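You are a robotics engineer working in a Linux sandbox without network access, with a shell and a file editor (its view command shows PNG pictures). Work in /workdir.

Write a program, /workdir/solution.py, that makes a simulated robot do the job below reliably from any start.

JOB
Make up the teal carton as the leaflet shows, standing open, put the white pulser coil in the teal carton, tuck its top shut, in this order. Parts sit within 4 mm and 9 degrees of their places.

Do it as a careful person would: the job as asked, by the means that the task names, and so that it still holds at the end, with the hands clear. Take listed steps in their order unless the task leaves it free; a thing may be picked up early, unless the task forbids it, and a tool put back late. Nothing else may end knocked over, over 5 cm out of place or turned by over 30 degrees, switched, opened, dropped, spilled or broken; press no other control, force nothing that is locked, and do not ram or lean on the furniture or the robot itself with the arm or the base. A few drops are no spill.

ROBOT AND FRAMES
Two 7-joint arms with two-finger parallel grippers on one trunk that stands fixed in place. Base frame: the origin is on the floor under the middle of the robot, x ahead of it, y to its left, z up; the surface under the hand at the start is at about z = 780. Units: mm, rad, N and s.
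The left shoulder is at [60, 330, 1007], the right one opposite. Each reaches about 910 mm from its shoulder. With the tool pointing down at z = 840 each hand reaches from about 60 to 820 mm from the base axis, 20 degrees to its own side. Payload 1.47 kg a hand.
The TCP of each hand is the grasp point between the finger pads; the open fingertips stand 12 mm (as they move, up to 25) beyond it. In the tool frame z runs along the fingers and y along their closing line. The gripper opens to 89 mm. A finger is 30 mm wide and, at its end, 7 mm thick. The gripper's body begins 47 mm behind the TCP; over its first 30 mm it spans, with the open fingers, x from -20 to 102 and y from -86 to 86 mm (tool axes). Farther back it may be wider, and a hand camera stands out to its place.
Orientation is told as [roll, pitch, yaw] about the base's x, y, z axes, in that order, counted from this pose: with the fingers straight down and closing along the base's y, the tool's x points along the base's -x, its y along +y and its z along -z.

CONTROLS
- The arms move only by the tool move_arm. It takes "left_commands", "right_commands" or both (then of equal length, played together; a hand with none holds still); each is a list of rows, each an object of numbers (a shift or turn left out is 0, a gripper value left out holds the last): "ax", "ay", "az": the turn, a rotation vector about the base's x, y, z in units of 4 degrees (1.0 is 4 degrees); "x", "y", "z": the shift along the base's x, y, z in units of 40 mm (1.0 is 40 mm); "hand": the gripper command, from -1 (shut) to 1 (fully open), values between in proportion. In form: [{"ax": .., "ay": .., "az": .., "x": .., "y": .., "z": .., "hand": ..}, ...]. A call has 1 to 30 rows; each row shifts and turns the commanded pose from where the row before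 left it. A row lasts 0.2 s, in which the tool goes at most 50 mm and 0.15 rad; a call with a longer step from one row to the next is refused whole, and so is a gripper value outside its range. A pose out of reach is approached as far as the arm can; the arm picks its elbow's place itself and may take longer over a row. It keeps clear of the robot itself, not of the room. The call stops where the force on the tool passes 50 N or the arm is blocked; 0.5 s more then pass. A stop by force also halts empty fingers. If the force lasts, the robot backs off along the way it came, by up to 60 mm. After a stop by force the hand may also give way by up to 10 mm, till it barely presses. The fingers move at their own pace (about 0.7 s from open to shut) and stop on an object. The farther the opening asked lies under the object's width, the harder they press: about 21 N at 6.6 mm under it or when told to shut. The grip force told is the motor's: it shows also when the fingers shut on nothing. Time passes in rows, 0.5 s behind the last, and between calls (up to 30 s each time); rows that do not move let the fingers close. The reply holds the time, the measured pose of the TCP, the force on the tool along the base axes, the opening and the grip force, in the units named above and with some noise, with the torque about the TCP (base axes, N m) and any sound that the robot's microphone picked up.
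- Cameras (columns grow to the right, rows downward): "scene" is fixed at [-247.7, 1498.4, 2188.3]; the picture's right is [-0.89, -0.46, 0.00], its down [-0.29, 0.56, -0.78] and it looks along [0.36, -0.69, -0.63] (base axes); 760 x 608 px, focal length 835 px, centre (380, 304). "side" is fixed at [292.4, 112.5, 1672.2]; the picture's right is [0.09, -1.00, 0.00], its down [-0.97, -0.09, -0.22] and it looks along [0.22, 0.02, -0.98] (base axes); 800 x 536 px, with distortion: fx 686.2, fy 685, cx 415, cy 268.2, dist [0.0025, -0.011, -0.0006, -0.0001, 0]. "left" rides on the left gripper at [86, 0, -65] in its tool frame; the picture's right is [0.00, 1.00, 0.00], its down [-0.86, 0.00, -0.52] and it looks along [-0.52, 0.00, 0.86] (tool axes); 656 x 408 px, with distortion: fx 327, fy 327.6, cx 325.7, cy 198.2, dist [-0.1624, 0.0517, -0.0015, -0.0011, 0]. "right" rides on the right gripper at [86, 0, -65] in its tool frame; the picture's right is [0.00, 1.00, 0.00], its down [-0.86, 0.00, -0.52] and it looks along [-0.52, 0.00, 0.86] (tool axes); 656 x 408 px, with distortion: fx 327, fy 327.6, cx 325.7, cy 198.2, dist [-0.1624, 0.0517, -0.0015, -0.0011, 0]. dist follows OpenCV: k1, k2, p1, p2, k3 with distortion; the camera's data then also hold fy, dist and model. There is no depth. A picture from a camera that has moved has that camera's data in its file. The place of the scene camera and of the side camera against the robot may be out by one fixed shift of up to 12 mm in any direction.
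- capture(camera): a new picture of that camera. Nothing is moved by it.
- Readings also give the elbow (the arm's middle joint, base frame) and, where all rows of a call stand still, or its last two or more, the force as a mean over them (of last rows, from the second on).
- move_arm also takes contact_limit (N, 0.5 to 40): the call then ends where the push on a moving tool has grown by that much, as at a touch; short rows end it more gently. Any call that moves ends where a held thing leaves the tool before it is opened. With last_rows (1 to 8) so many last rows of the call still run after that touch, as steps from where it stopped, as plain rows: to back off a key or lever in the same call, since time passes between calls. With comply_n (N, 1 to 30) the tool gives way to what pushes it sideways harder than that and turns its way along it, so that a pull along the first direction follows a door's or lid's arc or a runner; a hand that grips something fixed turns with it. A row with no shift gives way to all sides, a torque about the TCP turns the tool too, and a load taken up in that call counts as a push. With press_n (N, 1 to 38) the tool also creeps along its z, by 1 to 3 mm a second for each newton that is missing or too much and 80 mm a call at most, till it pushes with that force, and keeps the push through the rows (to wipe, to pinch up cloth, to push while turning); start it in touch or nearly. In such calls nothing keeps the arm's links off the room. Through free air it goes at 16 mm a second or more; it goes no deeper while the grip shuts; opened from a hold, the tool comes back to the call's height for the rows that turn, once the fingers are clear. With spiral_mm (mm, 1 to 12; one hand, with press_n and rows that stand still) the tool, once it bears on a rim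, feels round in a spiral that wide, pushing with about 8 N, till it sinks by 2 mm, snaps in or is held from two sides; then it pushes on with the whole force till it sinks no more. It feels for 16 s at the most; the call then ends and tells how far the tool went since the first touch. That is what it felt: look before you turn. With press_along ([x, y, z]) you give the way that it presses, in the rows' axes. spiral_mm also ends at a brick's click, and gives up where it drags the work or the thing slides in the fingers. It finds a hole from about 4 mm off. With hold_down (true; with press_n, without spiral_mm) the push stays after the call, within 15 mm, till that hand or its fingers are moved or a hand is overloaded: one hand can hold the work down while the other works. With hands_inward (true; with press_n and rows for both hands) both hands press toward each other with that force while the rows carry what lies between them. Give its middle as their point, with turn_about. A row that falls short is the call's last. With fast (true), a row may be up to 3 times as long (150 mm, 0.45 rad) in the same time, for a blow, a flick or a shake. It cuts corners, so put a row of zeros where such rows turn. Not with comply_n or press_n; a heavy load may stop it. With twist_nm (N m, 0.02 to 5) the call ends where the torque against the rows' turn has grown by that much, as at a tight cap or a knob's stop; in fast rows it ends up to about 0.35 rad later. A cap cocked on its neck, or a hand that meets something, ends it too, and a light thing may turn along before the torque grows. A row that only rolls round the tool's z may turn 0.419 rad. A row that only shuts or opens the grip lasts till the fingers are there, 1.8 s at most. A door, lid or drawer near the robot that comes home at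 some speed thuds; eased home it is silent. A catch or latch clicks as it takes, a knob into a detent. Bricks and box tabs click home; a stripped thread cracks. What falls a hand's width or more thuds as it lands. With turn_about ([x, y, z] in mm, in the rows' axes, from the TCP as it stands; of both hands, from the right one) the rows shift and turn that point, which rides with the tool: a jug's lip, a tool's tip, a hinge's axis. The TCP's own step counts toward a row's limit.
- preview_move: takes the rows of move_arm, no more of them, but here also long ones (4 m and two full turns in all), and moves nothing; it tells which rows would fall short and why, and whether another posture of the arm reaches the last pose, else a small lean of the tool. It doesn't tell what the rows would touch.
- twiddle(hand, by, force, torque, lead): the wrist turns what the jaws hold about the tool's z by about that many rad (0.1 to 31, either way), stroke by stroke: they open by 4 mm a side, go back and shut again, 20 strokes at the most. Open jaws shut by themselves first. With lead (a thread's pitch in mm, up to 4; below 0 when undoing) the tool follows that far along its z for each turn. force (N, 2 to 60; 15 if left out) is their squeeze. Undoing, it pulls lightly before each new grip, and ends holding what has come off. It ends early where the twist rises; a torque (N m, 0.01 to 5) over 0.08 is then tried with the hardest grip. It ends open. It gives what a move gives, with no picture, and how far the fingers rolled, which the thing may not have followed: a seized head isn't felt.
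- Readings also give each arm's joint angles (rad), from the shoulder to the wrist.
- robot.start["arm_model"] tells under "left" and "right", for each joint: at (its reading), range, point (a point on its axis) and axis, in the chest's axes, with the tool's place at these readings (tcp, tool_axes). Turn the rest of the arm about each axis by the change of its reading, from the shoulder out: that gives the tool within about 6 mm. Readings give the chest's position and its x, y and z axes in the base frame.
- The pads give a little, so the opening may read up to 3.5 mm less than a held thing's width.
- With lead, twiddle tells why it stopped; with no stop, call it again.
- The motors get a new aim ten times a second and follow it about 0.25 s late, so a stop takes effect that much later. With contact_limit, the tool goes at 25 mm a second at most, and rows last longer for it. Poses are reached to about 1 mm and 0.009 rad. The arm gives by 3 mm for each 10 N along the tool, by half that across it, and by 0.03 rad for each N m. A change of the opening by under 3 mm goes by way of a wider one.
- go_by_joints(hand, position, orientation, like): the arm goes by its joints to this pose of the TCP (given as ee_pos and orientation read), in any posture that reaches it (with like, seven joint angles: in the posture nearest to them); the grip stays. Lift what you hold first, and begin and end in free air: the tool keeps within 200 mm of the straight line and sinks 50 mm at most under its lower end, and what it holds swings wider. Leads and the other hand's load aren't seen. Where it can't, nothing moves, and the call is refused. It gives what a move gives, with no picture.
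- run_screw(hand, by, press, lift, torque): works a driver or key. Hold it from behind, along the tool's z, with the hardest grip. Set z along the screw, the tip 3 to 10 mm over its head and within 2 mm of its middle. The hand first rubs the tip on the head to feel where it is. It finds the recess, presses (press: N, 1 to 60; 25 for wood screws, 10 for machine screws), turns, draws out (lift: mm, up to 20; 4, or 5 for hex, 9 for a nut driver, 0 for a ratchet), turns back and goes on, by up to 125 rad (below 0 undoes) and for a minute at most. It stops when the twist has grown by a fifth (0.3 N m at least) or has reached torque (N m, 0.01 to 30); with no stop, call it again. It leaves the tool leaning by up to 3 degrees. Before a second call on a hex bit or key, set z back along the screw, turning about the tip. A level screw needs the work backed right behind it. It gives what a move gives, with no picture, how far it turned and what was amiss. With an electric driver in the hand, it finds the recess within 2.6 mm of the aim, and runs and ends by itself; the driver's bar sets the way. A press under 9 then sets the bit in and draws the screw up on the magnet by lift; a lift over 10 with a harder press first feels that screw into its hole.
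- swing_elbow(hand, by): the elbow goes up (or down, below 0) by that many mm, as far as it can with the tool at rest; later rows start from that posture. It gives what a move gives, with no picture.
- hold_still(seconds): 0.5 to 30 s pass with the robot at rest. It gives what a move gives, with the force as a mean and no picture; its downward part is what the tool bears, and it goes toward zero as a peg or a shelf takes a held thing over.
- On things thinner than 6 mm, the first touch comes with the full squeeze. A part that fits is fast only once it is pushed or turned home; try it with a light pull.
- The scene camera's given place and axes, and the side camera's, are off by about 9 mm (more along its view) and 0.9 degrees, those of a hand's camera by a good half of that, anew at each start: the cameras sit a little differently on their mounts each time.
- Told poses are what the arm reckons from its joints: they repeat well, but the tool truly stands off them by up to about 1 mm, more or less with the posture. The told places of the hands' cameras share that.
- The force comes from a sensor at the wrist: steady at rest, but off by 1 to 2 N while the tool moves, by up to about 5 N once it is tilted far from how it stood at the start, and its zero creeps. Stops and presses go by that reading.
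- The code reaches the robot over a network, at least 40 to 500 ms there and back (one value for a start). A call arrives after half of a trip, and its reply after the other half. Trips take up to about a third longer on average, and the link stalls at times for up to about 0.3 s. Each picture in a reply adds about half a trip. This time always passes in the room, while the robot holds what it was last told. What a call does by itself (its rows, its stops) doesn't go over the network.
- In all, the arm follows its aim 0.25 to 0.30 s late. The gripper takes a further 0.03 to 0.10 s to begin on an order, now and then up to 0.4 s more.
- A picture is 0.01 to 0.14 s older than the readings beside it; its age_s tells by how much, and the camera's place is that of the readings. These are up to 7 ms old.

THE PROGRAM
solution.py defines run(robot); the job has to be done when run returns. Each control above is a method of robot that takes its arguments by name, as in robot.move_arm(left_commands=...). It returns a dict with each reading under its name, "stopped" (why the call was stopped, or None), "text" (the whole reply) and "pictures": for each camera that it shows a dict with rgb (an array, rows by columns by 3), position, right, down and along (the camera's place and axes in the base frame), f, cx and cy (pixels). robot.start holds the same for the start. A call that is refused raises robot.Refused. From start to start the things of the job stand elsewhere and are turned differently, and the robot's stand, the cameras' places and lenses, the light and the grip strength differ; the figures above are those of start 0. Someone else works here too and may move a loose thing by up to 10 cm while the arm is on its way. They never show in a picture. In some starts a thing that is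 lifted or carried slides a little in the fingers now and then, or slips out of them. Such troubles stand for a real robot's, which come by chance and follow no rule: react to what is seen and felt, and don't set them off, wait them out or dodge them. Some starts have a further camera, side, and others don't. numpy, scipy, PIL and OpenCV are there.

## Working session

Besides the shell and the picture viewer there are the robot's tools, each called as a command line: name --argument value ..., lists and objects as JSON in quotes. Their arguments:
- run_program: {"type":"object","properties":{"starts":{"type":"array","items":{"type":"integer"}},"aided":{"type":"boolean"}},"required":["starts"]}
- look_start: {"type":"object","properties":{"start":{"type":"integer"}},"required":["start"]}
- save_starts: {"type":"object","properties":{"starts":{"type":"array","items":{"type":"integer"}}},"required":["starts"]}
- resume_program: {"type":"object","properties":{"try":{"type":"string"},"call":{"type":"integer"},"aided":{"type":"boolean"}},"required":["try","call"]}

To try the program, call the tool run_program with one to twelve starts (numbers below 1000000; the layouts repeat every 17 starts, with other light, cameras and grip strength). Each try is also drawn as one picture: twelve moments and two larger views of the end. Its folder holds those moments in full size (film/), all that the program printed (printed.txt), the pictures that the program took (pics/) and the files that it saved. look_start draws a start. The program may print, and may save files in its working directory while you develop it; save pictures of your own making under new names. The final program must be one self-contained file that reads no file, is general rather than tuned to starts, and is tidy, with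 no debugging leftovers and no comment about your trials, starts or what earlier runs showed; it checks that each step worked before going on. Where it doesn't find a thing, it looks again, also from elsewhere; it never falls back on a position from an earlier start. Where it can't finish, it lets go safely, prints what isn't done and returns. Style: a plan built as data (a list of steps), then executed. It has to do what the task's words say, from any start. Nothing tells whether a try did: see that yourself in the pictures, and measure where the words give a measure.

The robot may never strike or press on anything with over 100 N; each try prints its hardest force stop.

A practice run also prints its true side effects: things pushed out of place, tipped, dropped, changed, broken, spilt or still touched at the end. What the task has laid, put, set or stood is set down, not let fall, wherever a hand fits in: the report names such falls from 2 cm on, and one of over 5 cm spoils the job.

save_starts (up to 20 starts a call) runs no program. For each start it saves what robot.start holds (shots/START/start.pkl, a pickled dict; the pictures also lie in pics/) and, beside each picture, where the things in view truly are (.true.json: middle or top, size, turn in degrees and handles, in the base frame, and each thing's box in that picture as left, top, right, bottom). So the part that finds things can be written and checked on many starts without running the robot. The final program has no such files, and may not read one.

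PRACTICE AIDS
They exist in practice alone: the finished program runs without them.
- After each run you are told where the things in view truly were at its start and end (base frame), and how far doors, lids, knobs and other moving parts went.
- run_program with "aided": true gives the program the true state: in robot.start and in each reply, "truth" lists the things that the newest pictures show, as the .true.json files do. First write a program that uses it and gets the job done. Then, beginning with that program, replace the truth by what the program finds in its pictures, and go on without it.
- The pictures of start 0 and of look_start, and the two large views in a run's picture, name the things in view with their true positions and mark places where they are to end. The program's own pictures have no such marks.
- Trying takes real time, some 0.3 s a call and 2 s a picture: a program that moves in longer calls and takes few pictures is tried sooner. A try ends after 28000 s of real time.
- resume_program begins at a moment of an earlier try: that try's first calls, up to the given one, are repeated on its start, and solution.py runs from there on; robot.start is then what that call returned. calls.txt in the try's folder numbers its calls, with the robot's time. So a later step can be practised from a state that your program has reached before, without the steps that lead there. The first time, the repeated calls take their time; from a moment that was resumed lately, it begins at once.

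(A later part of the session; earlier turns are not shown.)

```bash
cd /workdir; wc -l src/*.py; cat mk.py; ls
```

```text
  127 src/a_geom.py
  160 src/b_arm.py
  489 src/c_see.py
  786 src/d_job.py
   68 src/e_plan.py
  125 src/z_dev.py
 1755 total
#!/usr/bin/env python3
# mk.py [final] [OPT=val ...] [resume=RUN:tag]
import sys,glob,base64,zlib,pickle,numpy as np
s=''.join(open(f'src/{f}.py').read() for f in('a_geom','b_arm','c_see','d_job','e_plan'))
if 'final' not in sys.argv:
    x=open('x_job.py').read();opts=''
    for a in sys.argv[1:]:
        k,v=a.split('=',1)
        if k=='resume':
            run,tag=v.split(':');f=sorted(glob.glob(f'runs/{run}*/state_*{tag}.pkl'))[0];d=pickle.load(open(f,'rb'))
            t=d[2].get('table')
            if t:
                for n in('to_edge','to_tall'):t[n]=np.minimum(t[n],130).round().astype(np.float32)
            opts+=f'STATE={base64.b64encode(zlib.compress(pickle.dumps(d),9))!r}\n';print(f,'call',d[0])
        elif k=='extra':s+=open(v).read()
        else:opts+=f'{k}={v!r}\n' if k=='STOP' else f'{k}={v}\n'
    s+=open('src/z_dev.py').read().replace('#PARTS',x[x.index('SHORT='):x.index('def holder_grip')]).replace('#OPTIONS',opts)
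compile(s,'s','exec');open('solution.py','w').write(s)
crop.py
drop1.py
dv.py
e1.py
e10.py
e2.py
e3.py
e4.py
e5.py
e6.py
e7.py
e8.py
e9.py
ed.py
exp.py
final_096.py
final_116.py
kin.py
lay.py
lib.py
mk.py
mk.sh
mont.py
mounts.pkl
p1.py
p2.py
p3.py
p4.py
p5.py
p6.py
p7.py
p8.py
p9.py
pics
probe.py
probe10.py
probe11.py
probe12.py
probe13.py
probe2.py
probe3.py
probe4.py
probe5.py
probe6.py
probe7.py
probe8.py
probe9.py
pv.py
reach.py
rp.sh
runs
s1.py
s2.py
s3.py
shots
slip1.py
solution.py
src
src_054
src_060
src_075
src_079
src_087
src_095
src_096
src_105
src_111
src_114
src_116
src_fine
start0
t1.py
t10.py
t11.py
t12.py
t13.py
t14.py
t15.py
t16.py
t17.py
t18.py
t19.py
t2.py
t20.py
t21.py
t22.py
t23.py
t24.py
t25.py
t26.py
t27.py
t28.py
t29.py
t3.py
t30.py
t31.py
t32.py
t33.py
t34.py
t35.py
t36.py
t37.py
t38.py
t39.py
t4.py
t40.py
t41.py
t42.py
t43.py
t44.py
t45.py
t46.py
t47.py
t48.py
t49.py
t5.py
t50.py
t51.py
t52.py
t53.py
t54.py
t55.py
t56.py
t57.py
t58.py
t59.py
t6.py
t60.py
t61.py
t62.py
t63.py
t64.py
t7.py
t8.py
t9.py
v
vt.py
x_job.py
```

View /workdir/v/a.png

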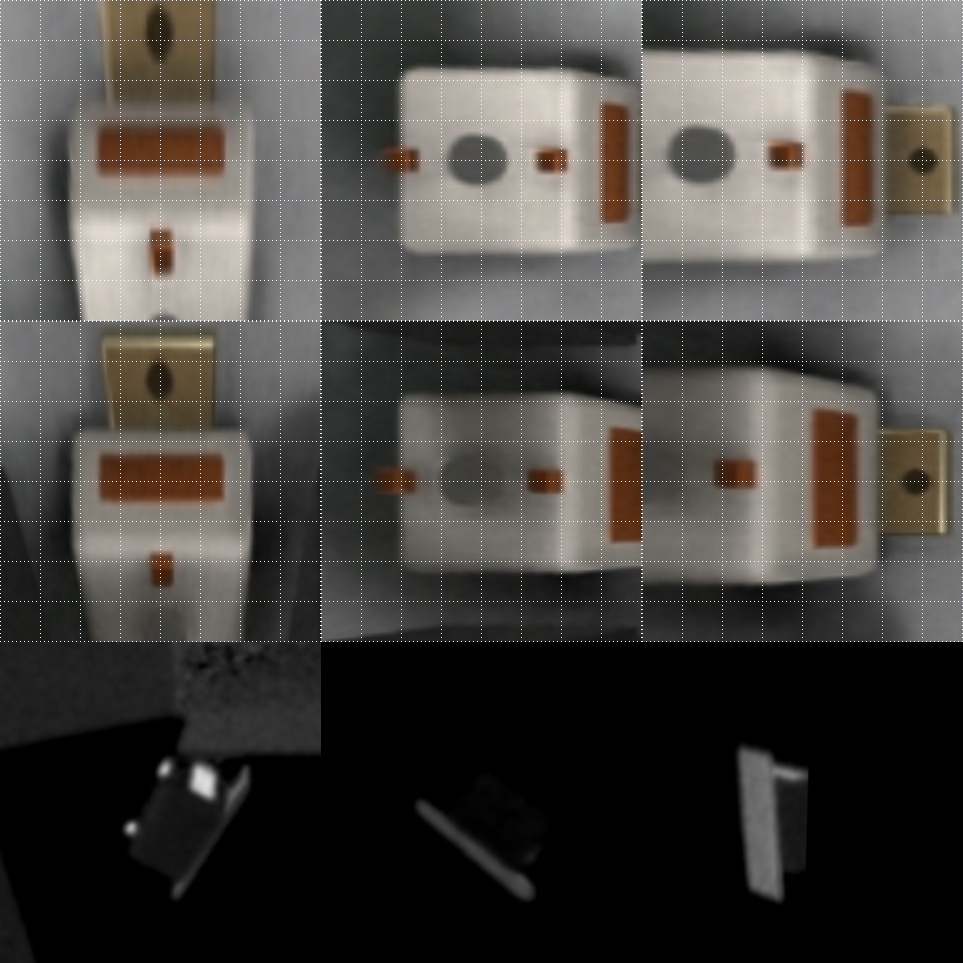

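```bash
cd /workdir; ./mk.py final; cmp solution.py final_116.py && echo same; cat src/a_geom.py src/b_arm.py
```

```text
same
"""Make up a reverse tuck end carton, put the pulser coil in and tuck the top shut.

The left hand opens the flat blank and holds the carton, the right hand works its flaps.

Carton frame: origin in the middle, x toward the front (the panel with the bottom lid),
y toward the top, z toward the side that the left hand comes from.
End frame: origin in the middle of an opening, z out of it, x from the lid's hinge toward
the side where the tuck goes in, y away from the left hand.
Units: mm, degrees and N.
"""
import re
from collections import Counter, namedtuple
from contextlib import suppress
from dataclasses import dataclass, replace
from itertools import chain, islice, product

import cv2
import numpy as np
from scipy.spatial import ConvexHull
from scipy.spatial.transform import Rotation

TABLE = 780.0            # height of the table
SIDE = 44.0              # the carton is a cube
HALF = SIDE / 2
LID, TUCK, FLAP = 43.0, 13.3, 21.4
CARD = 0.3               # half the thickness of the card
REST, BLOCK = 16.5, 23.0  # the blank lies this high on its rest; the middle of the rest's block
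COIL_WIDE = 24.0         # width of the coil's white block
PIN, PIN_TOP = 9.7, 19.0  # its copper pins: how far from the middle, how high
OPEN = 88.8              # widest opening of a gripper
BEVEL = 1.2              # of the fingertips' corners
MOUNT_DOUBT = (3, 3, 8, 0.4, 0.4, 0.4)   # how far a hand camera may sit off its told place
PLAIN, TEAL, NAVY = range(3)             # the inks on the carton
X, Y, Z = np.eye(3)


class Setback(Exception):
    """A step did not work; the plan goes on at the step named as remedy, or tries this one again."""

    def __init__(self, what, remedy=None):
        super().__init__(what)
        self.remedy = remedy


# ---------------------------------------------------------------- geometry

def unit(v):
    v = np.asarray(v, float)
    return v / np.linalg.norm(v)


def rot(axis, degrees):
    return cv2.Rodrigues(unit(axis) * np.radians(degrees))[0]


def rotvec(R):
    return Rotation.from_matrix(R).as_rotvec()


def pose(R=np.eye(3), p=(0, 0, 0)):
    T = np.eye(4)
    T[:3, :3], T[:3, 3] = R, p
    return T


def frame(z, x):
    z = unit(z)
    x = unit(x - z * (x @ z))
    return np.column_stack([x, np.cross(z, x), z])


def inv(T):
    return pose(T[:3, :3].T, -T[:3, :3].T @ T[:3, 3])


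def apply(T, points):
    return np.asarray(points, float) @ T[:3, :3].T + T[:3, 3]


def shift(T, by):
    return pose(T[:3, :3], T[:3, 3] + by)


def nudge(change):
    """The motion given by a shift and a rotation vector in degrees."""
    return pose(cv2.Rodrigues(np.radians(change[3:6]))[0], change[:3])


def about(point, axis, degrees):
    """The motion that turns things about a line."""
    R = rot(axis, degrees)
    return pose(R, point - R @ point)


def heading(v):
    return np.degrees(np.arctan2(v[1], v[0]))


def wrap(angle, period=360.0):
    return (angle + period / 2) % period - period / 2


def down(yaw):
    """Fingers straight down, the camera on the side that yaw points to."""
    return frame(-Z, rot(Z, yaw) @ X)


def level(K):
    """The frame on the table under a lying carton, with y toward its top."""
    return pose(rot(Z, heading(K[:3, 1]) - 90), [*K[:2, 3], TABLE])


def finger_length(gap):
    """How far the fingertips stand beyond the TCP; the fingers swing on parallel links."""
    return np.sqrt(55.0 ** 2 - (gap / 2 - 9) ** 2) - 30.04


def tips(F, R, point, gap, finger=0):
    """Waypoint with the fingertips at a point of the frame F: their middle (finger 0), or the
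    inner edge of the finger on the tool's +y (1) or -y (-1) side."""
    tcp = np.asarray(point, float) - R[:, 2] * finger_length(gap) - R[:, 1] * finger * gap / 2
    return F @ pose(R, tcp), gap


BASE = pose()
ENDS = {"bottom": pose(frame(-Y, -X), -HALF * Y), "top": pose(frame(Y, X), HALF * Y)}
FOLDS = {"top": slice(7, 9), "bottom": slice(9, 11)}   # their places among a carton's changes


# ---------------------------------------------------------------- the arms

class Link:
    """The robot and its newest readings."""

    def __init__(self, robot):
        self.robot = robot
        self.reading = robot.start

    def call(self, control, **arguments):
        try:
            self.reading = getattr(self.robot, control)(**arguments)
        except self.robot.Refused as refusal:
            raise Setback(f"{control} was refused: {refusal}") from refusal
        return self.reading["stopped"]

    def wait(self, seconds):
        self.call("hold_still", seconds=seconds)


Load = namedtuple("Load", "width remedy")   # what a hand holds, and the step that finds it if it is lost


class Arm:
    """One arm. Waypoints are poses of the TCP, or pairs of a pose and an opening."""
    SHORT = "it fell short"

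    def __init__(self, link, side):
        self.link, self.side = link, side
        self.aim = self.pose
        self.opening = self.gap
        self.mount = np.zeros(6)       # how the camera sits off its told place
        self.load = None

    def read(self, name):
        return self.link.reading[f"{self.side}_{name}"]

    @property
    def pose(self):
        turn = Rotation.from_euler("xyz", self.read("orientation")).as_matrix()
        return pose(turn @ down(180), self.read("ee_pos"))

    @property
    def gap(self):
        return self.read("finger_gap")

    def look(self, *waypoints):
        """A picture from the end of these waypoints, or from as near to it as the arm reaches."""
        if waypoints:
            self.hover(*waypoints, strict=False)
        return View(self.link.robot.capture(camera=self.side)["pictures"][self.side], self.mount)

    def rows(self, waypoints, step, turn):
        """Rows of move_arm along the waypoints, each with the pose and opening it ends at."""
        rows, T, gap = [], self.aim, self.opening
        for waypoint in waypoints:
            goal, goal_gap = waypoint if isinstance(waypoint, tuple) else (waypoint, gap)
            way, spin = goal[:3, 3] - T[:3, 3], rotvec(goal[:3, :3] @ T[:3, :3].T)
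            n = int(np.ceil(max(np.linalg.norm(way) / step, np.linalg.norm(spin) / turn, 1)))
            values = np.r_[way / 40, np.degrees(spin) / 4] / n
            for part in np.arange(1, n + 1) / n:
                row = dict(zip(("x", "y", "z", "ax", "ay", "az"), values.tolist()))
                opening = gap + (goal_gap - gap) * part
                if goal_gap != gap:
                    row["hand"] = self.command(opening)
                there = pose(cv2.Rodrigues(spin * part)[0] @ T[:3, :3], T[:3, 3] + way * part)
                rows.append((row, there, opening))
            T, gap = goal, goal_gap
        return rows

    @staticmethod
    def command(gap):
        return float(np.clip(gap / 44.5 - 1, -1, 1))

    def attempt(self, *waypoints, step=40, turn=0.13, **options):
        """Go along the waypoints; returns why the arm stopped short, or None."""
        rows = self.rows(waypoints, step, turn)
        while rows:
            batch = rows[:30]
            stopped = self.send([row for row, _, _ in batch], **options)
            if not stopped:
                _, self.aim, self.opening = batch[-1]
                rows = rows[30:]
                if np.linalg.norm((self.pose - self.aim)[:3, 3]) < 6:
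                    continue
                stopped = self.SHORT
            self.aim = self.pose
            row = re.search(r"row (\d+)", stopped)
            if "held thing left" not in stopped or not row:
                return stopped
            # The opening shows no loss, so it was only a flap that slipped off a finger.
            rest = rows[min(int(row.group(1)), len(rows)) - 1:]
            self.opening = rest[0][2]
            rows = self.rows([(T, gap) for _, T, gap in rest], step, turn)
        return None

    def send(self, rows, **options):
        stopped = self.link.call("move_arm", **{f"{self.side}_commands": rows}, **options)
        if self.load and self.gap < self.load.width - 4:
            remedy, self.load, self.aim = self.load.remedy, None, self.pose
            raise Setback(f"the {self.side} hand has lost its load", remedy)
        return stopped

    def move(self, *waypoints, strict=True, **options):
        """Go along the waypoints; unless strict, as near to them as the arm reaches."""
        stopped = self.attempt(*waypoints, **options)
        if stopped and (strict or stopped != self.SHORT):
            raise Setback(f"the {self.side} arm stopped: {stopped}")

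    def hover(self, *waypoints, **options):
        """Move to a place in free air, and count what follows from where the tool truly is."""
        self.move(*waypoints, **options)
        self.aim = self.pose

    def turn_to(self, waypoint, **options):
        """Hover to a waypoint with the fingers down, turning the way that the wrist allows."""
        T = waypoint[0] if isinstance(waypoint, tuple) else waypoint
        now, then = (wrap(heading(F[:3, 0]) - 30) + 30 for F in (self.aim, T))
        between = [pose(down((now + then) / 2), (self.aim + T)[:3, 3] / 2)] if abs(now - then) > 150 else []
        self.hover(*between, waypoint, **options)

    def rise(self, height, **options):
        if self.aim[2, 3] < height:
            self.hover(shift(self.aim, (height - self.aim[2, 3]) * Z), strict=False, **options)

    def back_off(self, distance, **options):
        self.hover(shift(self.aim, -self.aim[:3, 2] * distance), **options)

    def grip(self, gap):
        self.send([{"hand": self.command(gap)}])
        self.opening = gap

    def seize(self, load, gap):
        """Shut on a thing, and watch from now on that it stays in the fingers."""
        self.grip(gap)
        if abs(self.gap - load.width) > 4:
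            raise Setback(f"the {self.side} hand has missed its grip", load.remedy)
        self.load = load

    def release(self, gap):
        self.load = None
        self.grip(gap)

    def lower(self, T):
        """Bring the load down to a pose till it touches; tells whether it got there."""
        self.hover(shift(T, 45 * Z))
        self.attempt(shift(T, 6 * Z), step=5, contact_limit=5)
        self.attempt(shift(T, -6 * Z), step=1, contact_limit=3.5)
        return self.pose[2, 3] < T[2, 3] + 10

    def swing(self, T, posture):
        """Go to a pose high in free air by the joints, in about the posture given."""
        angles = Rotation.from_matrix(T[:3, :3] @ down(180).T).as_euler("xyz")
        stopped = self.link.call("go_by_joints", hand=self.side, position=T[:3, 3].tolist(),
                                 orientation=angles.tolist(), like=list(posture))
        self.aim = self.pose
        if stopped:
            raise Setback(f"the {self.side} arm stopped: {stopped}")
```

```bash
cd /workdir; cat src/c_see.py
```

```text
# ---------------------------------------------------------------- pictures

class View:
    """A hand camera's picture, freed of distortion and colour cast, with the camera's place."""

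    def __init__(self, picture, mount):
        self.mount = mount             # shared by all views of one camera
        axes = np.column_stack([picture[name] for name in ("right", "down", "along")])
        self.told = pose(Rotation.from_matrix(axes).as_matrix(), picture["position"])
        lens = np.array([[picture["f"], 0, picture["cx"]],
                         [0, picture.get("fy", picture["f"]), picture["cy"]], [0, 0, 1]])
        raw = np.asarray(picture["rgb"], np.float32)
        pale = raw[(raw.min(2) > np.maximum(0.6 * raw.max(2), 60)) & (raw.max(2) < 250)]
        if len(pale) > 1000:
            raw = raw / np.median(pale / pale.mean(1, keepdims=True), 0)
        border = 40
        self.lens = lens + np.outer((border, border, 0), Z)
        self.size = (raw.shape[1] + 2 * border, raw.shape[0] + 2 * border)
        maps = cv2.initUndistortRectifyMap(lens, np.array(picture.get("dist", [0.0] * 5), float),
                                           None, self.lens, self.size, cv2.CV_32FC1)
        self.rgb = cv2.remap(raw, *maps, cv2.INTER_LINEAR, borderMode=cv2.BORDER_REPLICATE)
        self.valid = cv2.remap(np.ones(raw.shape[:2], np.float32), *maps, cv2.INTER_NEAREST)
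        self.blue = cv2.GaussianBlur(self.rgb[..., 2] - self.rgb[..., 0], (0, 0), 0.8)
        self.tint = self.blue / (cv2.GaussianBlur(self.rgb.max(2), (0, 0), 0.8) + 25)
        self.ink = np.clip((self.tint - 0.1) / 0.2, 0, 1) * self.valid

    @property
    def camera(self):
        return self.told @ nudge(self.mount)

    def project(self, points):
        rays = apply(inv(self.camera), points) @ self.lens.T
        return rays[..., :2] / np.maximum(rays[..., 2:], 1)

    def on_level(self, pixel, height):
        """The point at that height which a pixel shows."""
        ray = self.camera[:3, :3] @ np.linalg.solve(self.lens, np.r_[pixel, 1])
        return self.camera[:3, 3] + ray * (height - self.camera[2, 3]) / min(ray[2], -1e-3)

    def flatten(self, image, F, reach, scale):
        """The image as seen square on the plane z = 0 of the frame F, scale pixels to the mm."""
        steps = np.arange(-round(reach * scale), round(reach * scale) + 1) / scale
        x, y = np.meshgrid(steps, steps)
        return sample(image, self.project(apply(F, np.dstack([x, y, 0 * x]))))


def disc(radius):
    return cv2.getStructuringElement(cv2.MORPH_ELLIPSE, (2 * radius + 1, 2 * radius + 1))


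def sample(image, pixels):
    grid = np.float32(pixels).reshape(len(pixels), -1, 2)
    return cv2.remap(image, grid, None, cv2.INTER_LINEAR).reshape(pixels.shape[:-1] + image.shape[2:])


def finger_miss(views, T, gap):
    """How much longer than they are the fingers look, with the TCP at T in the last view."""
    misses = []
    for side in (-1, 1):
        tip = inv(views[-1].told) @ T @ pose(frame(X, Y), (15, side * (gap / 2 + 4), finger_length(gap) - BEVEL))
        shade = sum(view.flatten(np.log(view.rgb.mean(2) + 15), view.told @ tip, 5, 6)[:, 21:40].mean(1)
                    for view in views)
        misses.append(np.argmax(shade[6:] - shade[:-6]) / 6 - 4.5)
    return np.mean(misses)


# ---------------------------------------------------------------- the carton in pictures

@dataclass(frozen=True)
class Carton:
    """Where the carton is and how it is folded; an end is the angles of lid, tuck and dust flaps."""
    K: np.ndarray
    corner: float = 90
    top: tuple = (0, 0, 0)
    bottom: tuple = (0, 0, 0)

    def changed(self, by):
        """The carton shifted (3 values), turned (3), sheared (1), with top and bottom folded (2 each)."""
        return Carton(self.K @ nudge(by), self.corner + by[6],
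                      tuple(self.top + np.r_[by[7:9], 0]), tuple(self.bottom + np.r_[by[9:11], 0]))

    def panels(self):
        """Corners of all panels, anticlockwise from outside, and the ink on each."""
        corners, inks = [], []

        def add(F, outline, ink):
            corners.append(apply(F, [(x, y, CARD) for x, y in outline]))
            inks.append(ink)

        def strip(start, end, root, tip):
            return [(root[0], start), (root[1], start), (tip[1], end), (tip[0], end)]

        slant = rot(Y, self.corner) @ Z
        front = pose(frame(X, -Z), HALF * slant)
        side = pose(frame(np.cross(slant, Y), slant), HALF * Z)
        half_turn, upside_down, full = pose(rot(Y, 180)), pose(rot(Z, 180)), (-HALF, HALF)
        back, label = half_turn @ front, half_turn @ side
        add(front, strip(-HALF, HALF, full, full), TEAL)
        add(back, strip(-HALF, HALF, full, full), TEAL)
        add(side, strip(-21.4, 21.4, full, full), TEAL)
        for quarter, (end, width) in enumerate(2 * ((21.4, HALF), (HALF, 21.4))):
            add(label @ pose(rot(Z, 90 * quarter)), strip(16.8, end, (-16.8, 16.8), (-width, width)), TEAL)
        add(label, strip(-16.8, 16.8, (-16.8, 16.8), (-16.8, 16.8)), PLAIN)
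        for wall, turn, (lid, tuck, flap) in ((back, BASE, self.top), (front, upside_down, self.bottom)):
            F = wall @ turn @ pose(rot(X, -lid), (0, 22.5, 0))
            root, tip, ink = (8.9, 15.7, TEAL) if wall is back else (HALF, HALF, NAVY)
            add(F, strip(0, LID, (-HALF, root), (-HALF, tip)), ink)
            add(F, strip(0, LID, (root, HALF), (tip, HALF)), PLAIN)
            add(F @ pose(rot(X, -tuck), (0, LID, 0)), strip(0, TUCK, (-20.8, 20.8), (-19, 19)), ink)
            for root in (side, label):
                F = root @ turn @ pose(rot(X, -flap), (0, 21.6, 0))
                add(F, strip(0, FLAP, (-21, 21), (-18, 18)), PLAIN)
        return apply(self.K, corners), np.array(inks)

    def resting(self):
        """The ways that it can come to rest on a side or on its bottom, as its poses over a floor at z = 0."""
        hull = ConvexHull(replace(self, K=BASE).panels()[0].reshape(-1, 3), qhull_options="QJ").equations
        slant = rot(Y, self.corner) @ Z
        for way in (slant, -slant, Z, -Z, -Y):
            for _ in range(4):
                plane = hull[np.argmax(hull[:, :3] @ way / -hull[:, 3])]
                way = plane[:3]
            yield pose(down(0) @ frame(way, X + 0.1 * Y).T, -plane[3] * Z)

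    @property
    def edges(self):
        """The middles of the two edges at which it folds flat."""
        diagonal = HALF * (rot(Y, self.corner) @ Z + Z)
        return apply(self.K, [-diagonal, diagonal])

    @property
    def flat(self):
        return self.corner < 13

    @property
    def upright(self):
        return self.K[2, 1] > 0.9

    @property
    def quarter(self):
        """By how many quarter turns a lying carton is rolled from lying on its label."""
        side = self.K[2, :3] @ rot(Y, self.corner - 90) @ Z
        return int(np.argmax([side, self.K[2, 0], -side, -self.K[2, 0]]))


def paint(shape, pixels, depth, values):
    """An image of panels, the nearer over the farther, each with its value on its outside."""
    along = np.roll(pixels, -1, 1) - pixels
    outside = (pixels[..., 0] * along[..., 1] - pixels[..., 1] * along[..., 0]).sum(1) < 0
    image, pixels = np.zeros(shape, np.float32), np.int32(pixels.clip(-4e3, 4e3) * 16)
    for i in np.argsort(-depth):
        cv2.fillConvexPoly(image, pixels[i], float(values[i] * outside[i]), shift=4)
    return image


class Outline:
    """Points along the border of the print, as far as one view shows it."""

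    def __init__(self, view, carton):
        self.view = view
        corners, inks = carton.panels()
        pixels = view.project(corners)
        depth = np.linalg.norm(corners.mean(1) - view.camera[:3, 3], axis=1)
        owner = paint(view.size[::-1], pixels, depth, (inks != PLAIN) * np.arange(1, len(inks) + 1))
        along = np.roll(pixels, -1, 1) - pixels
        lengths = np.linalg.norm(np.roll(corners, -1, 1) - corners, axis=2)
        spots = np.array([(i, j, t) for i in range(len(corners)) for j in range(4)
                          for t in np.arange(3.5, lengths[i, j] - 3, 2) / lengths[i, j]])
        self.panel, self.edge, self.part = spots[:, 0].astype(int), spots[:, 1].astype(int), spots[:, 2:]
        way = along[self.panel, self.edge]
        self.normal = way[:, ::-1] * (-1, 1) / (np.linalg.norm(way, axis=1, keepdims=True) + 1e-9)
        probes = self.across(self.pixels(corners), np.array([-1.2, 2.0, 4.0]))
        owners = sample(owner, probes.round())
        keep = (owners[:, 0] == self.panel + 1) & (owners[:, 1:].max(1) == 0)
        keep &= sample(view.valid, probes).min(1) > 0.99
        for name in ("panel", "edge", "part", "normal"):
            setattr(self, name, getattr(self, name)[keep])

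    def points(self, corners):
        start, end = corners[self.panel, self.edge], corners[self.panel, (self.edge + 1) % 4]
        return start + (end - start) * self.part

    def pixels(self, corners):
        return self.view.project(self.points(corners))

    def across(self, pixels, steps):
        return pixels[..., None, :] + self.normal[:, None] * steps[:, None]

    def contrast(self, pixels, width):
        """How much more ink lies just inside these places than just outside, from -1 to 1."""
        inside, outside = (sample(self.view.ink, pixels + self.normal * way) for way in (-width, width))
        return (inside - outside).mean(-1)

    def seek(self, corners, reach):
        """Where the print ends, searched that many pixels across the border; and whether it does."""
        pixels = self.pixels(corners)
        steps = np.arange(-reach - 2, reach + 2.1, 0.5)
        probes = self.across(pixels, steps)
        blue, tint = sample(self.view.blue, probes), sample(self.view.tint, probes)
        red = sample(self.view.rgb[..., 0], probes)
        fall = blue[:, :-4] - blue[:, 4:]
        fall += np.minimum(0.5 * abs(red[:, :-4] - red[:, 4:]), 2 * np.maximum(fall, 0))
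        rows = np.arange(len(pixels))
        best = 2 + np.argmax(fall[:, 2:-2] * (1 - 0.5 * (steps[4:-4] / reach) ** 2), 1)
        before, peak, after = (fall[rows, best + k] for k in (-2, 0, 2))
        offset = steps[best + 2] + 0.5 * (after - before) / np.maximum(2 * peak - before - after, 1e-3)
        found = (peak >= np.maximum(before, after)) & (peak > 4)
        found &= tint[rows, best - 2] - tint[rows, np.minimum(best + 6, len(steps) - 1)] > 0.08
        return pixels + self.normal * (offset * found)[:, None], found


def fit(views, carton, doubt, calibrate=None, reach=16):
    """Bring the carton's model onto the pictures. doubt tells how far each value of
    Carton.changed may be off; calibrate is a camera's mount that is to be solved as well.
    Returns the carton and the share of its border that the pictures confirm."""
    doubt = np.r_[doubt, np.zeros(11 - len(doubt)), MOUNT_DOUBT if calibrate is not None else []]
    free = np.flatnonzero(doubt)
    values = np.r_[np.zeros(11), calibrate if calibrate is not None else []]

    def model(guess):
        if calibrate is not None:
            calibrate[:] = guess[11:]
        return carton.changed(guess)

    def misses(guess):
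        corners = model(guess).panels()[0]
        return np.concatenate([((o.pixels(corners) - aim) * o.normal).sum(1)
                               for o, (aim, _) in zip(outlines, targets)])

    for reach in np.geomspace(reach, 2, 10).round():
        outlines = [o for o in (Outline(view, model(values)) for view in views) if len(o.panel)]
        if not outlines:
            return carton, 0.0
        corners = model(values).panels()[0]
        targets = [o.seek(corners, reach) for o in outlines]
        found = np.concatenate([ok for _, ok in targets])
        miss = misses(values)
        slopes = np.column_stack([(misses(values + 0.1 * np.eye(len(values))[i]) - miss) / 0.1 for i in free])
        step = np.zeros(len(free))
        for _ in range(5):
            weight = found / (1 + ((miss + slopes @ step) / (reach / 3)) ** 2) / 4
            prior = doubt[free] ** -2.0
            step = -np.linalg.solve(slopes.T * weight @ slopes + np.diag(prior),
                                    slopes.T * weight @ miss + prior * values[free])
        values[free] += step
    return model(values), float(np.mean(found & (abs(miss + slopes @ step) < 1.5)))


def search(view, cartons, reach, step):
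    """Slide each of these cartons over the table; returns the score and the carton that match best."""
    steps = np.arange(-reach, reach + 1e-6, step)
    moves = np.array([(x, y, 0) for x in steps for y in steps])
    best = (0.0, cartons[0])
    for carton in cartons:
        outline = Outline(view, carton)
        if len(outline.panel) < 20:
            continue
        points = outline.points(carton.panels()[0])
        width = step * view.lens[0, 0] / np.linalg.norm(points.mean(0) - view.camera[:3, 3])
        scores = outline.contrast(view.project(points + moves[:, None]), max(width, 2))
        if scores.max() > best[0]:
            best = (scores.max(), replace(carton, K=shift(carton.K, moves[scores.argmax()])))
    return best


def refit(views, carton):
    """Fit a lying carton that may have slid, turned, sheared or rolled onto its next face;
    returns it, and its likeness to the pictures."""
    shut, fits = carton.bottom[0] > 80, []
    corners = {max(carton.corner + shear, 6) for shear in (0, -20, -40, -65, 20)}
    for corner, rolled in [(carton.corner, False)] if shut else product(corners, (False, True)):
        shear = corner - carton.corner
        roll = -rolled * corner if carton.quarter % 2 else rolled * corner - shear
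        rise = HALF * (np.sin(np.radians(corner)) - np.sin(np.radians(carton.corner)))
        K = shift(carton.K @ pose(rot(Y, roll)), rise * Z)
        guesses = [replace(carton, K=about(K[:3, 3], Z, turn) @ K, corner=corner) for turn in (-16, -8, 0, 8, 16)]
        doubt = (5, 5, 3, 2, 10, 5, 12 * (not shut), 6, 0, 6)
        fits.append(fit(views, search(views[0], guesses, 30, 3)[1], doubt))
    merits = [likeness(views, found) + share / 2 - abs(found.corner - carton.corner) / 1000
              for found, share in fits]
    found, share = fits[np.argmax(merits)]
    return found, (share > 0.45) * likeness(views, found)


def likeness(views, carton):
    return np.mean([Imprint(view, carton.K[:3, 3]).likeness(*carton.panels()) for view in views])


class Imprint:
    """The teal and the navy ink that a view shows round a place, on a coarse grid."""
    REACH, SCALE, SLACK = 90, 0.5, 16

    def __init__(self, view, place):
        self.eye = view.camera[:3, 3]
        self.F = pose(frame(place - self.eye, view.camera[:3, 0]), place)
        red, green, blue = cv2.GaussianBlur(view.rgb, (0, 0), 1.5).transpose(2, 0, 1)
        navy = np.clip(2.5 * (blue - green) / (abs(blue - red) + 5) - 0.8, 0, 1)
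        ink = np.maximum(view.ink, np.clip((view.tint - 0.04) / 0.06, 0, 1) * np.clip((125 - blue) / 25, 0, 1))
        ink = cv2.morphologyEx(ink * view.valid, cv2.MORPH_CLOSE, disc(3))
        self.seen, ink, navy = (view.flatten(image, self.F, self.REACH, self.SCALE)
                                for image in (view.valid, ink, navy))
        labels = cv2.connectedComponents(np.uint8(ink > 0.2))[1]
        self.ink = ink * np.isin(labels, labels[30:-30, 30:-30]) * (labels > 0)
        self.navy = self.ink * navy

    def draw(self, corners, inks):
        rays = (corners - self.eye) @ self.F[:3, :3]
        cells = rays[..., :2] / rays[..., 2:] * np.linalg.norm(self.F[:3, 3] - self.eye) + self.REACH
        return paint(self.seen.shape, cells * self.SCALE, (rays.mean(1) ** 2).sum(1), inks) * (self.seen > 0.5)

    def offset(self, corners, inks):
        """How far the print seen lies off that of these panels, across the line of sight."""
        padded = np.pad(np.float32(self.ink), self.SLACK)
        overlap = cv2.matchTemplate(padded, np.float32(self.draw(corners, inks) > 0), cv2.TM_CCORR)
        return (np.array(cv2.minMaxLoc(overlap)[3]) - self.SLACK) / self.SCALE

    def likeness(self, corners, inks):
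        """How well the print on these panels covers what is seen, from 0 to 1."""
        drawn = self.draw(corners, inks)
        both = (self.ink - self.navy / 2)[drawn == TEAL].sum() + (self.ink + self.navy)[drawn == NAVY].sum() / 2
        return both / (self.ink.sum() + np.count_nonzero(drawn) - both + 1)


def locate(views, carton, place):
    """Find how the carton has come to rest near a place; returns it, and its likeness to the pictures."""
    imprints, guesses, shut = [Imprint(view, place) for view in views], [], carton.bottom[0] > 80
    triangulate = np.linalg.pinv(np.concatenate([imprint.F[:3, :2].T for imprint in imprints]))
    for corner in (90,) if shut else (6, 28, 62, 90, 118):
        shape = replace(carton, K=BASE, corner=corner)
        corners, inks = shape.panels()
        for posed, yaw in product(shape.resting(), range(0, 360, 15)):
            K = pose(rot(Z, yaw), [*place[:2], TABLE]) @ posed
            by = triangulate @ np.concatenate([imprint.offset(apply(K, corners), inks) for imprint in imprints])
            K = shift(K, np.r_[by[:2], np.clip(by[2], 0, REST)])
            score = sum(imprint.likeness(apply(K, corners), inks) for imprint in imprints)
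            guesses.append((score, replace(shape, K=K)))
    fits = [fit(views, guess, (6, 6, 6, 8, 10, 8, 10 * (not shut), 8, 8, 8, 8), reach=10)[0]
            for _, guess in sorted(guesses, key=lambda guess: -guess[0])[:10]]
    scores = [np.mean([imprint.likeness(*found.panels()) for imprint in imprints]) for found in fits]
    return fits[np.argmax(scores)], max(scores)


def folds(view, carton, end, lids=range(-87, 31, 3), tucks=range(0, 131, 13)):
    """The carton with the lid and tuck of one end at the angles that the picture shows."""
    def evidence(guess):
        outline = Outline(view, guess)
        if not len(outline.panel):
            return 0
        return (outline.contrast(outline.pixels(guess.panels()[0]), 2.5) - 0.35) * len(outline.panel)

    dust = getattr(carton, end)[2]
    best = max((replace(carton, **{end: (lid, tuck, dust)}) for lid, tuck in product(lids, tucks)), key=evidence)
    doubt = np.zeros(11)
    doubt[FOLDS[end]] = 4, 12
    return fit([view], best, doubt, reach=5)[0]


def cut_edges(view, E):
    """The angles of a half-shut lid and of its tuck, from the way that their bright cut edges run."""
    def ridge(F, along, taper, slack):
        along, aside = np.meshgrid(along, np.arange(-slack, slack + 0.01, 0.1))
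        lines = [np.dstack([aside + x, -taper * along ** 2, along]) for x in (-0.8, 0, 0.8)]
        red = sample(view.rgb[..., 0], view.project(apply(F, lines)))
        return (2 * red[1] - red[0] - red[2]).mean(1).max()

    def hinge(angle):
        return E @ pose(rot(Y, angle), (-HALF, HALF, 0.5))

    def crease(angle):
        return hinge(lid) @ pose(rot(Y, angle), (0, -1.2, LID))

    lid = max(np.arange(48, 80, 0.25), key=lambda angle: ridge(hinge(angle), np.arange(28, 41, 0.5), 0, 0))
    return lid, max(np.arange(60, 131, 0.5),
                    key=lambda angle: ridge(crease(angle), np.arange(1.5, 7.5, 0.4), 1 / 128, 1.2))


def flaps_meet(view, E):
    """Tells whether two folded dust flaps lie bright on either side of a dark slit."""
    light = view.flatten(view.rgb.mean(2) + 15, E @ pose(p=(8, 0, 4)), 16, 1)[:, 10:23].mean(1)
    return min(light[1:6].mean(), light[-6:-1].mean()) > 1.8 * light[7:-7].min()


def patches(view, height):
    """Middles of the strongly coloured patches that are about as large as the carton."""
    vivid = cv2.morphologyEx(np.uint8((view.tint > 0.3) * view.valid), cv2.MORPH_CLOSE, disc(3))
    _, _, stats, middles = cv2.connectedComponentsWithStats(vivid)
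    for area, middle in zip(stats[1:, cv2.CC_STAT_AREA], middles[1:]):
        point = view.on_level(middle, height)
        scale = np.linalg.norm(point - view.camera[:3, 3]) / view.lens[0, 0]
        if 300 < area * scale ** 2 < 20000 and np.linalg.norm(point[:2]) < 900:
            yield point


def lying(place, yaw, corner, floor=TABLE + REST):
    """The carton lying on its front if it is flat, else on its label, opened by that angle."""
    tip = 90 if corner < 13 else 90 - corner
    height = floor + CARD + HALF * np.sin(np.radians(corner))
    return Carton(pose(rot(Z, yaw) @ rot(Y, tip), [*place[:2], height]), corner)


# ---------------------------------------------------------------- the coil in pictures

def copper_and_light(view, F, reach, scale=3):
    """How coppery and how bright the plane z = 0 of the frame F looks."""
    rgb = cv2.GaussianBlur(view.flatten(view.rgb * view.valid[..., None], F, reach, scale), (0, 0), 0.9 * scale)
    light = rgb.max(2) + 25
    return np.maximum(rgb @ np.float32([1, -0.7, -0.3]) / light, -0.03), light


def spot_coil(view, F, reach, count=1):
    """The best matches of the coil's two copper pins and the stud between them in the plane z = 0
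    of the frame F, as pairs of a score and a frame whose x runs through the pins."""
    scale = 1 if reach > 60 else 3
    copper, light = copper_and_light(view, F, reach, scale)

    def around(image, offset):
        return [cv2.warpAffine(image, np.c_[np.eye(2), way * scale * offset[:2]], image.shape[::-1],
                               borderMode=cv2.BORDER_REPLICATE) for way in (1, -1)]

    best, angle = np.full(copper.shape, -1.0), np.zeros(copper.shape)
    for yaw in np.arange(0, 180, 15 if scale == 1 else 3):
        along, aside, _ = rot(Z, yaw).T
        pins = around(copper, PIN * along)
        plain = np.max(around(copper, 7 * aside) + [copper], 0)
        white = np.minimum(*around(light, 7 * aside))
        score = 0.7 * np.minimum(*pins) + 0.15 * sum(pins) - plain
        score *= 1 + 3 * np.clip(1 - light / white, 0, 0.35)
        angle[score > best] = yaw
        best = np.maximum(best, score)
    matches = []
    for _ in range(count):
        row, column = np.unravel_index(best.argmax(), best.shape)
        place = np.r_[(np.array([column, row]) - len(best) // 2) / scale, 0]
        matches.append((best[row, column], F @ pose(rot(Z, angle[row, column]), place)))
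        cv2.circle(best, (int(column), int(row)), 30 * scale, -1, -1)
    return matches


# ---------------------------------------------------------------- the table in pictures

class TableMap:
    """How far each place on the table is from its edges and from the tall things on it."""
    F, REACH, SCALE = pose(p=(550, 0, TABLE)), 450, 0.5

    def __init__(self, views, blank):
        cells = np.mgrid[:2 * round(self.REACH * self.SCALE) + 1, :2 * round(self.REACH * self.SCALE) + 1]
        places = (np.dstack(cells[::-1]) - self.cell(blank)) / self.SCALE
        away = np.linalg.norm(places, axis=2)
        free, tall, slopes = np.zeros(away.shape, bool), np.zeros(away.shape, bool), np.zeros(places.shape)
        for view in views:
            seen = view.flatten(view.valid, self.F, self.REACH, self.SCALE) > 0.99
            rgb = view.flatten(cv2.GaussianBlur(view.rgb, (0, 0), 1), self.F, self.REACH, self.SCALE)
            light = rgb.mean(2) + 15
            hue = (rgb - rgb.mean(2, keepdims=True)) / light[..., None]
            steep = cv2.morphologyEx(np.log(light), cv2.MORPH_GRADIENT, disc(1))
            plain = seen & (steep < 0.09) & (light > 75) & (np.ptp(hue, axis=2) < 0.2)
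            plain = cv2.morphologyEx(np.uint8(plain), cv2.MORPH_OPEN, disc(6))
            labels = cv2.connectedComponents(plain)[1]
            votes = np.bincount(labels.ravel(), (plain * light ** 2 * (away < 160)).ravel())
            free |= (labels == votes.argmax()) & (plain > 0)
            redness = (hue[..., 0] - hue[..., 1]) * (seen & (light > 35) & (away > 95))
            leaflet, box = (cv2.morphologyEx(np.uint8(mask), cv2.MORPH_OPEN, disc(9))
                            for mask in (redness < -0.1, redness > 0.2))
            tall |= ((leaflet > 0) & ~free) | (cv2.dilate(box, disc(12)) > 0)
            slope = np.dstack(np.gradient(np.log(rgb[..., 2] + 15))[::-1]) * seen[..., None]
            slopes += slope / np.maximum(np.linalg.norm(slope, axis=2, keepdims=True), 0.06)
        top = cv2.morphologyEx(np.uint8(free | (away < 40)), cv2.MORPH_CLOSE, disc(25))
        _, yaw, behind_front = max((self.edge(places, slopes, yaw) for yaw in range(-60, 61)), key=lambda e: e[0])
        behind_left = self.edge(places, slopes * (places @ rot(Z, yaw)[:2, 0] < 130)[..., None], yaw - 90)[2]
        self.to_edge = cv2.distanceTransform(top * behind_front * behind_left, cv2.DIST_L2, 5) / self.SCALE
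        self.to_tall = cv2.distanceTransform(np.uint8(~tall), cv2.DIST_L2, 5) / self.SCALE

    @staticmethod
    def edge(places, slopes, yaw):
        """The clearest line across that heading where floor gives way to table, short of the blank:
        its strength, the heading, and the cells behind it."""
        way = rot(Z, yaw)[:2, 0]
        ahead = places @ way
        strength, lines = np.histogram(ahead, np.arange(-330, -40, 2), weights=slopes @ way)
        strength = np.convolve(strength, (1, 2, 1), "same")
        return strength.max(), yaw, ahead > lines[strength.argmax()]

    def cell(self, points):
        return (apply(inv(self.F), points)[..., :2] + self.REACH) * self.SCALE

    def at(self, distances, points):
        return sample(distances, self.cell(np.reshape(points, (-1, 3))))
```

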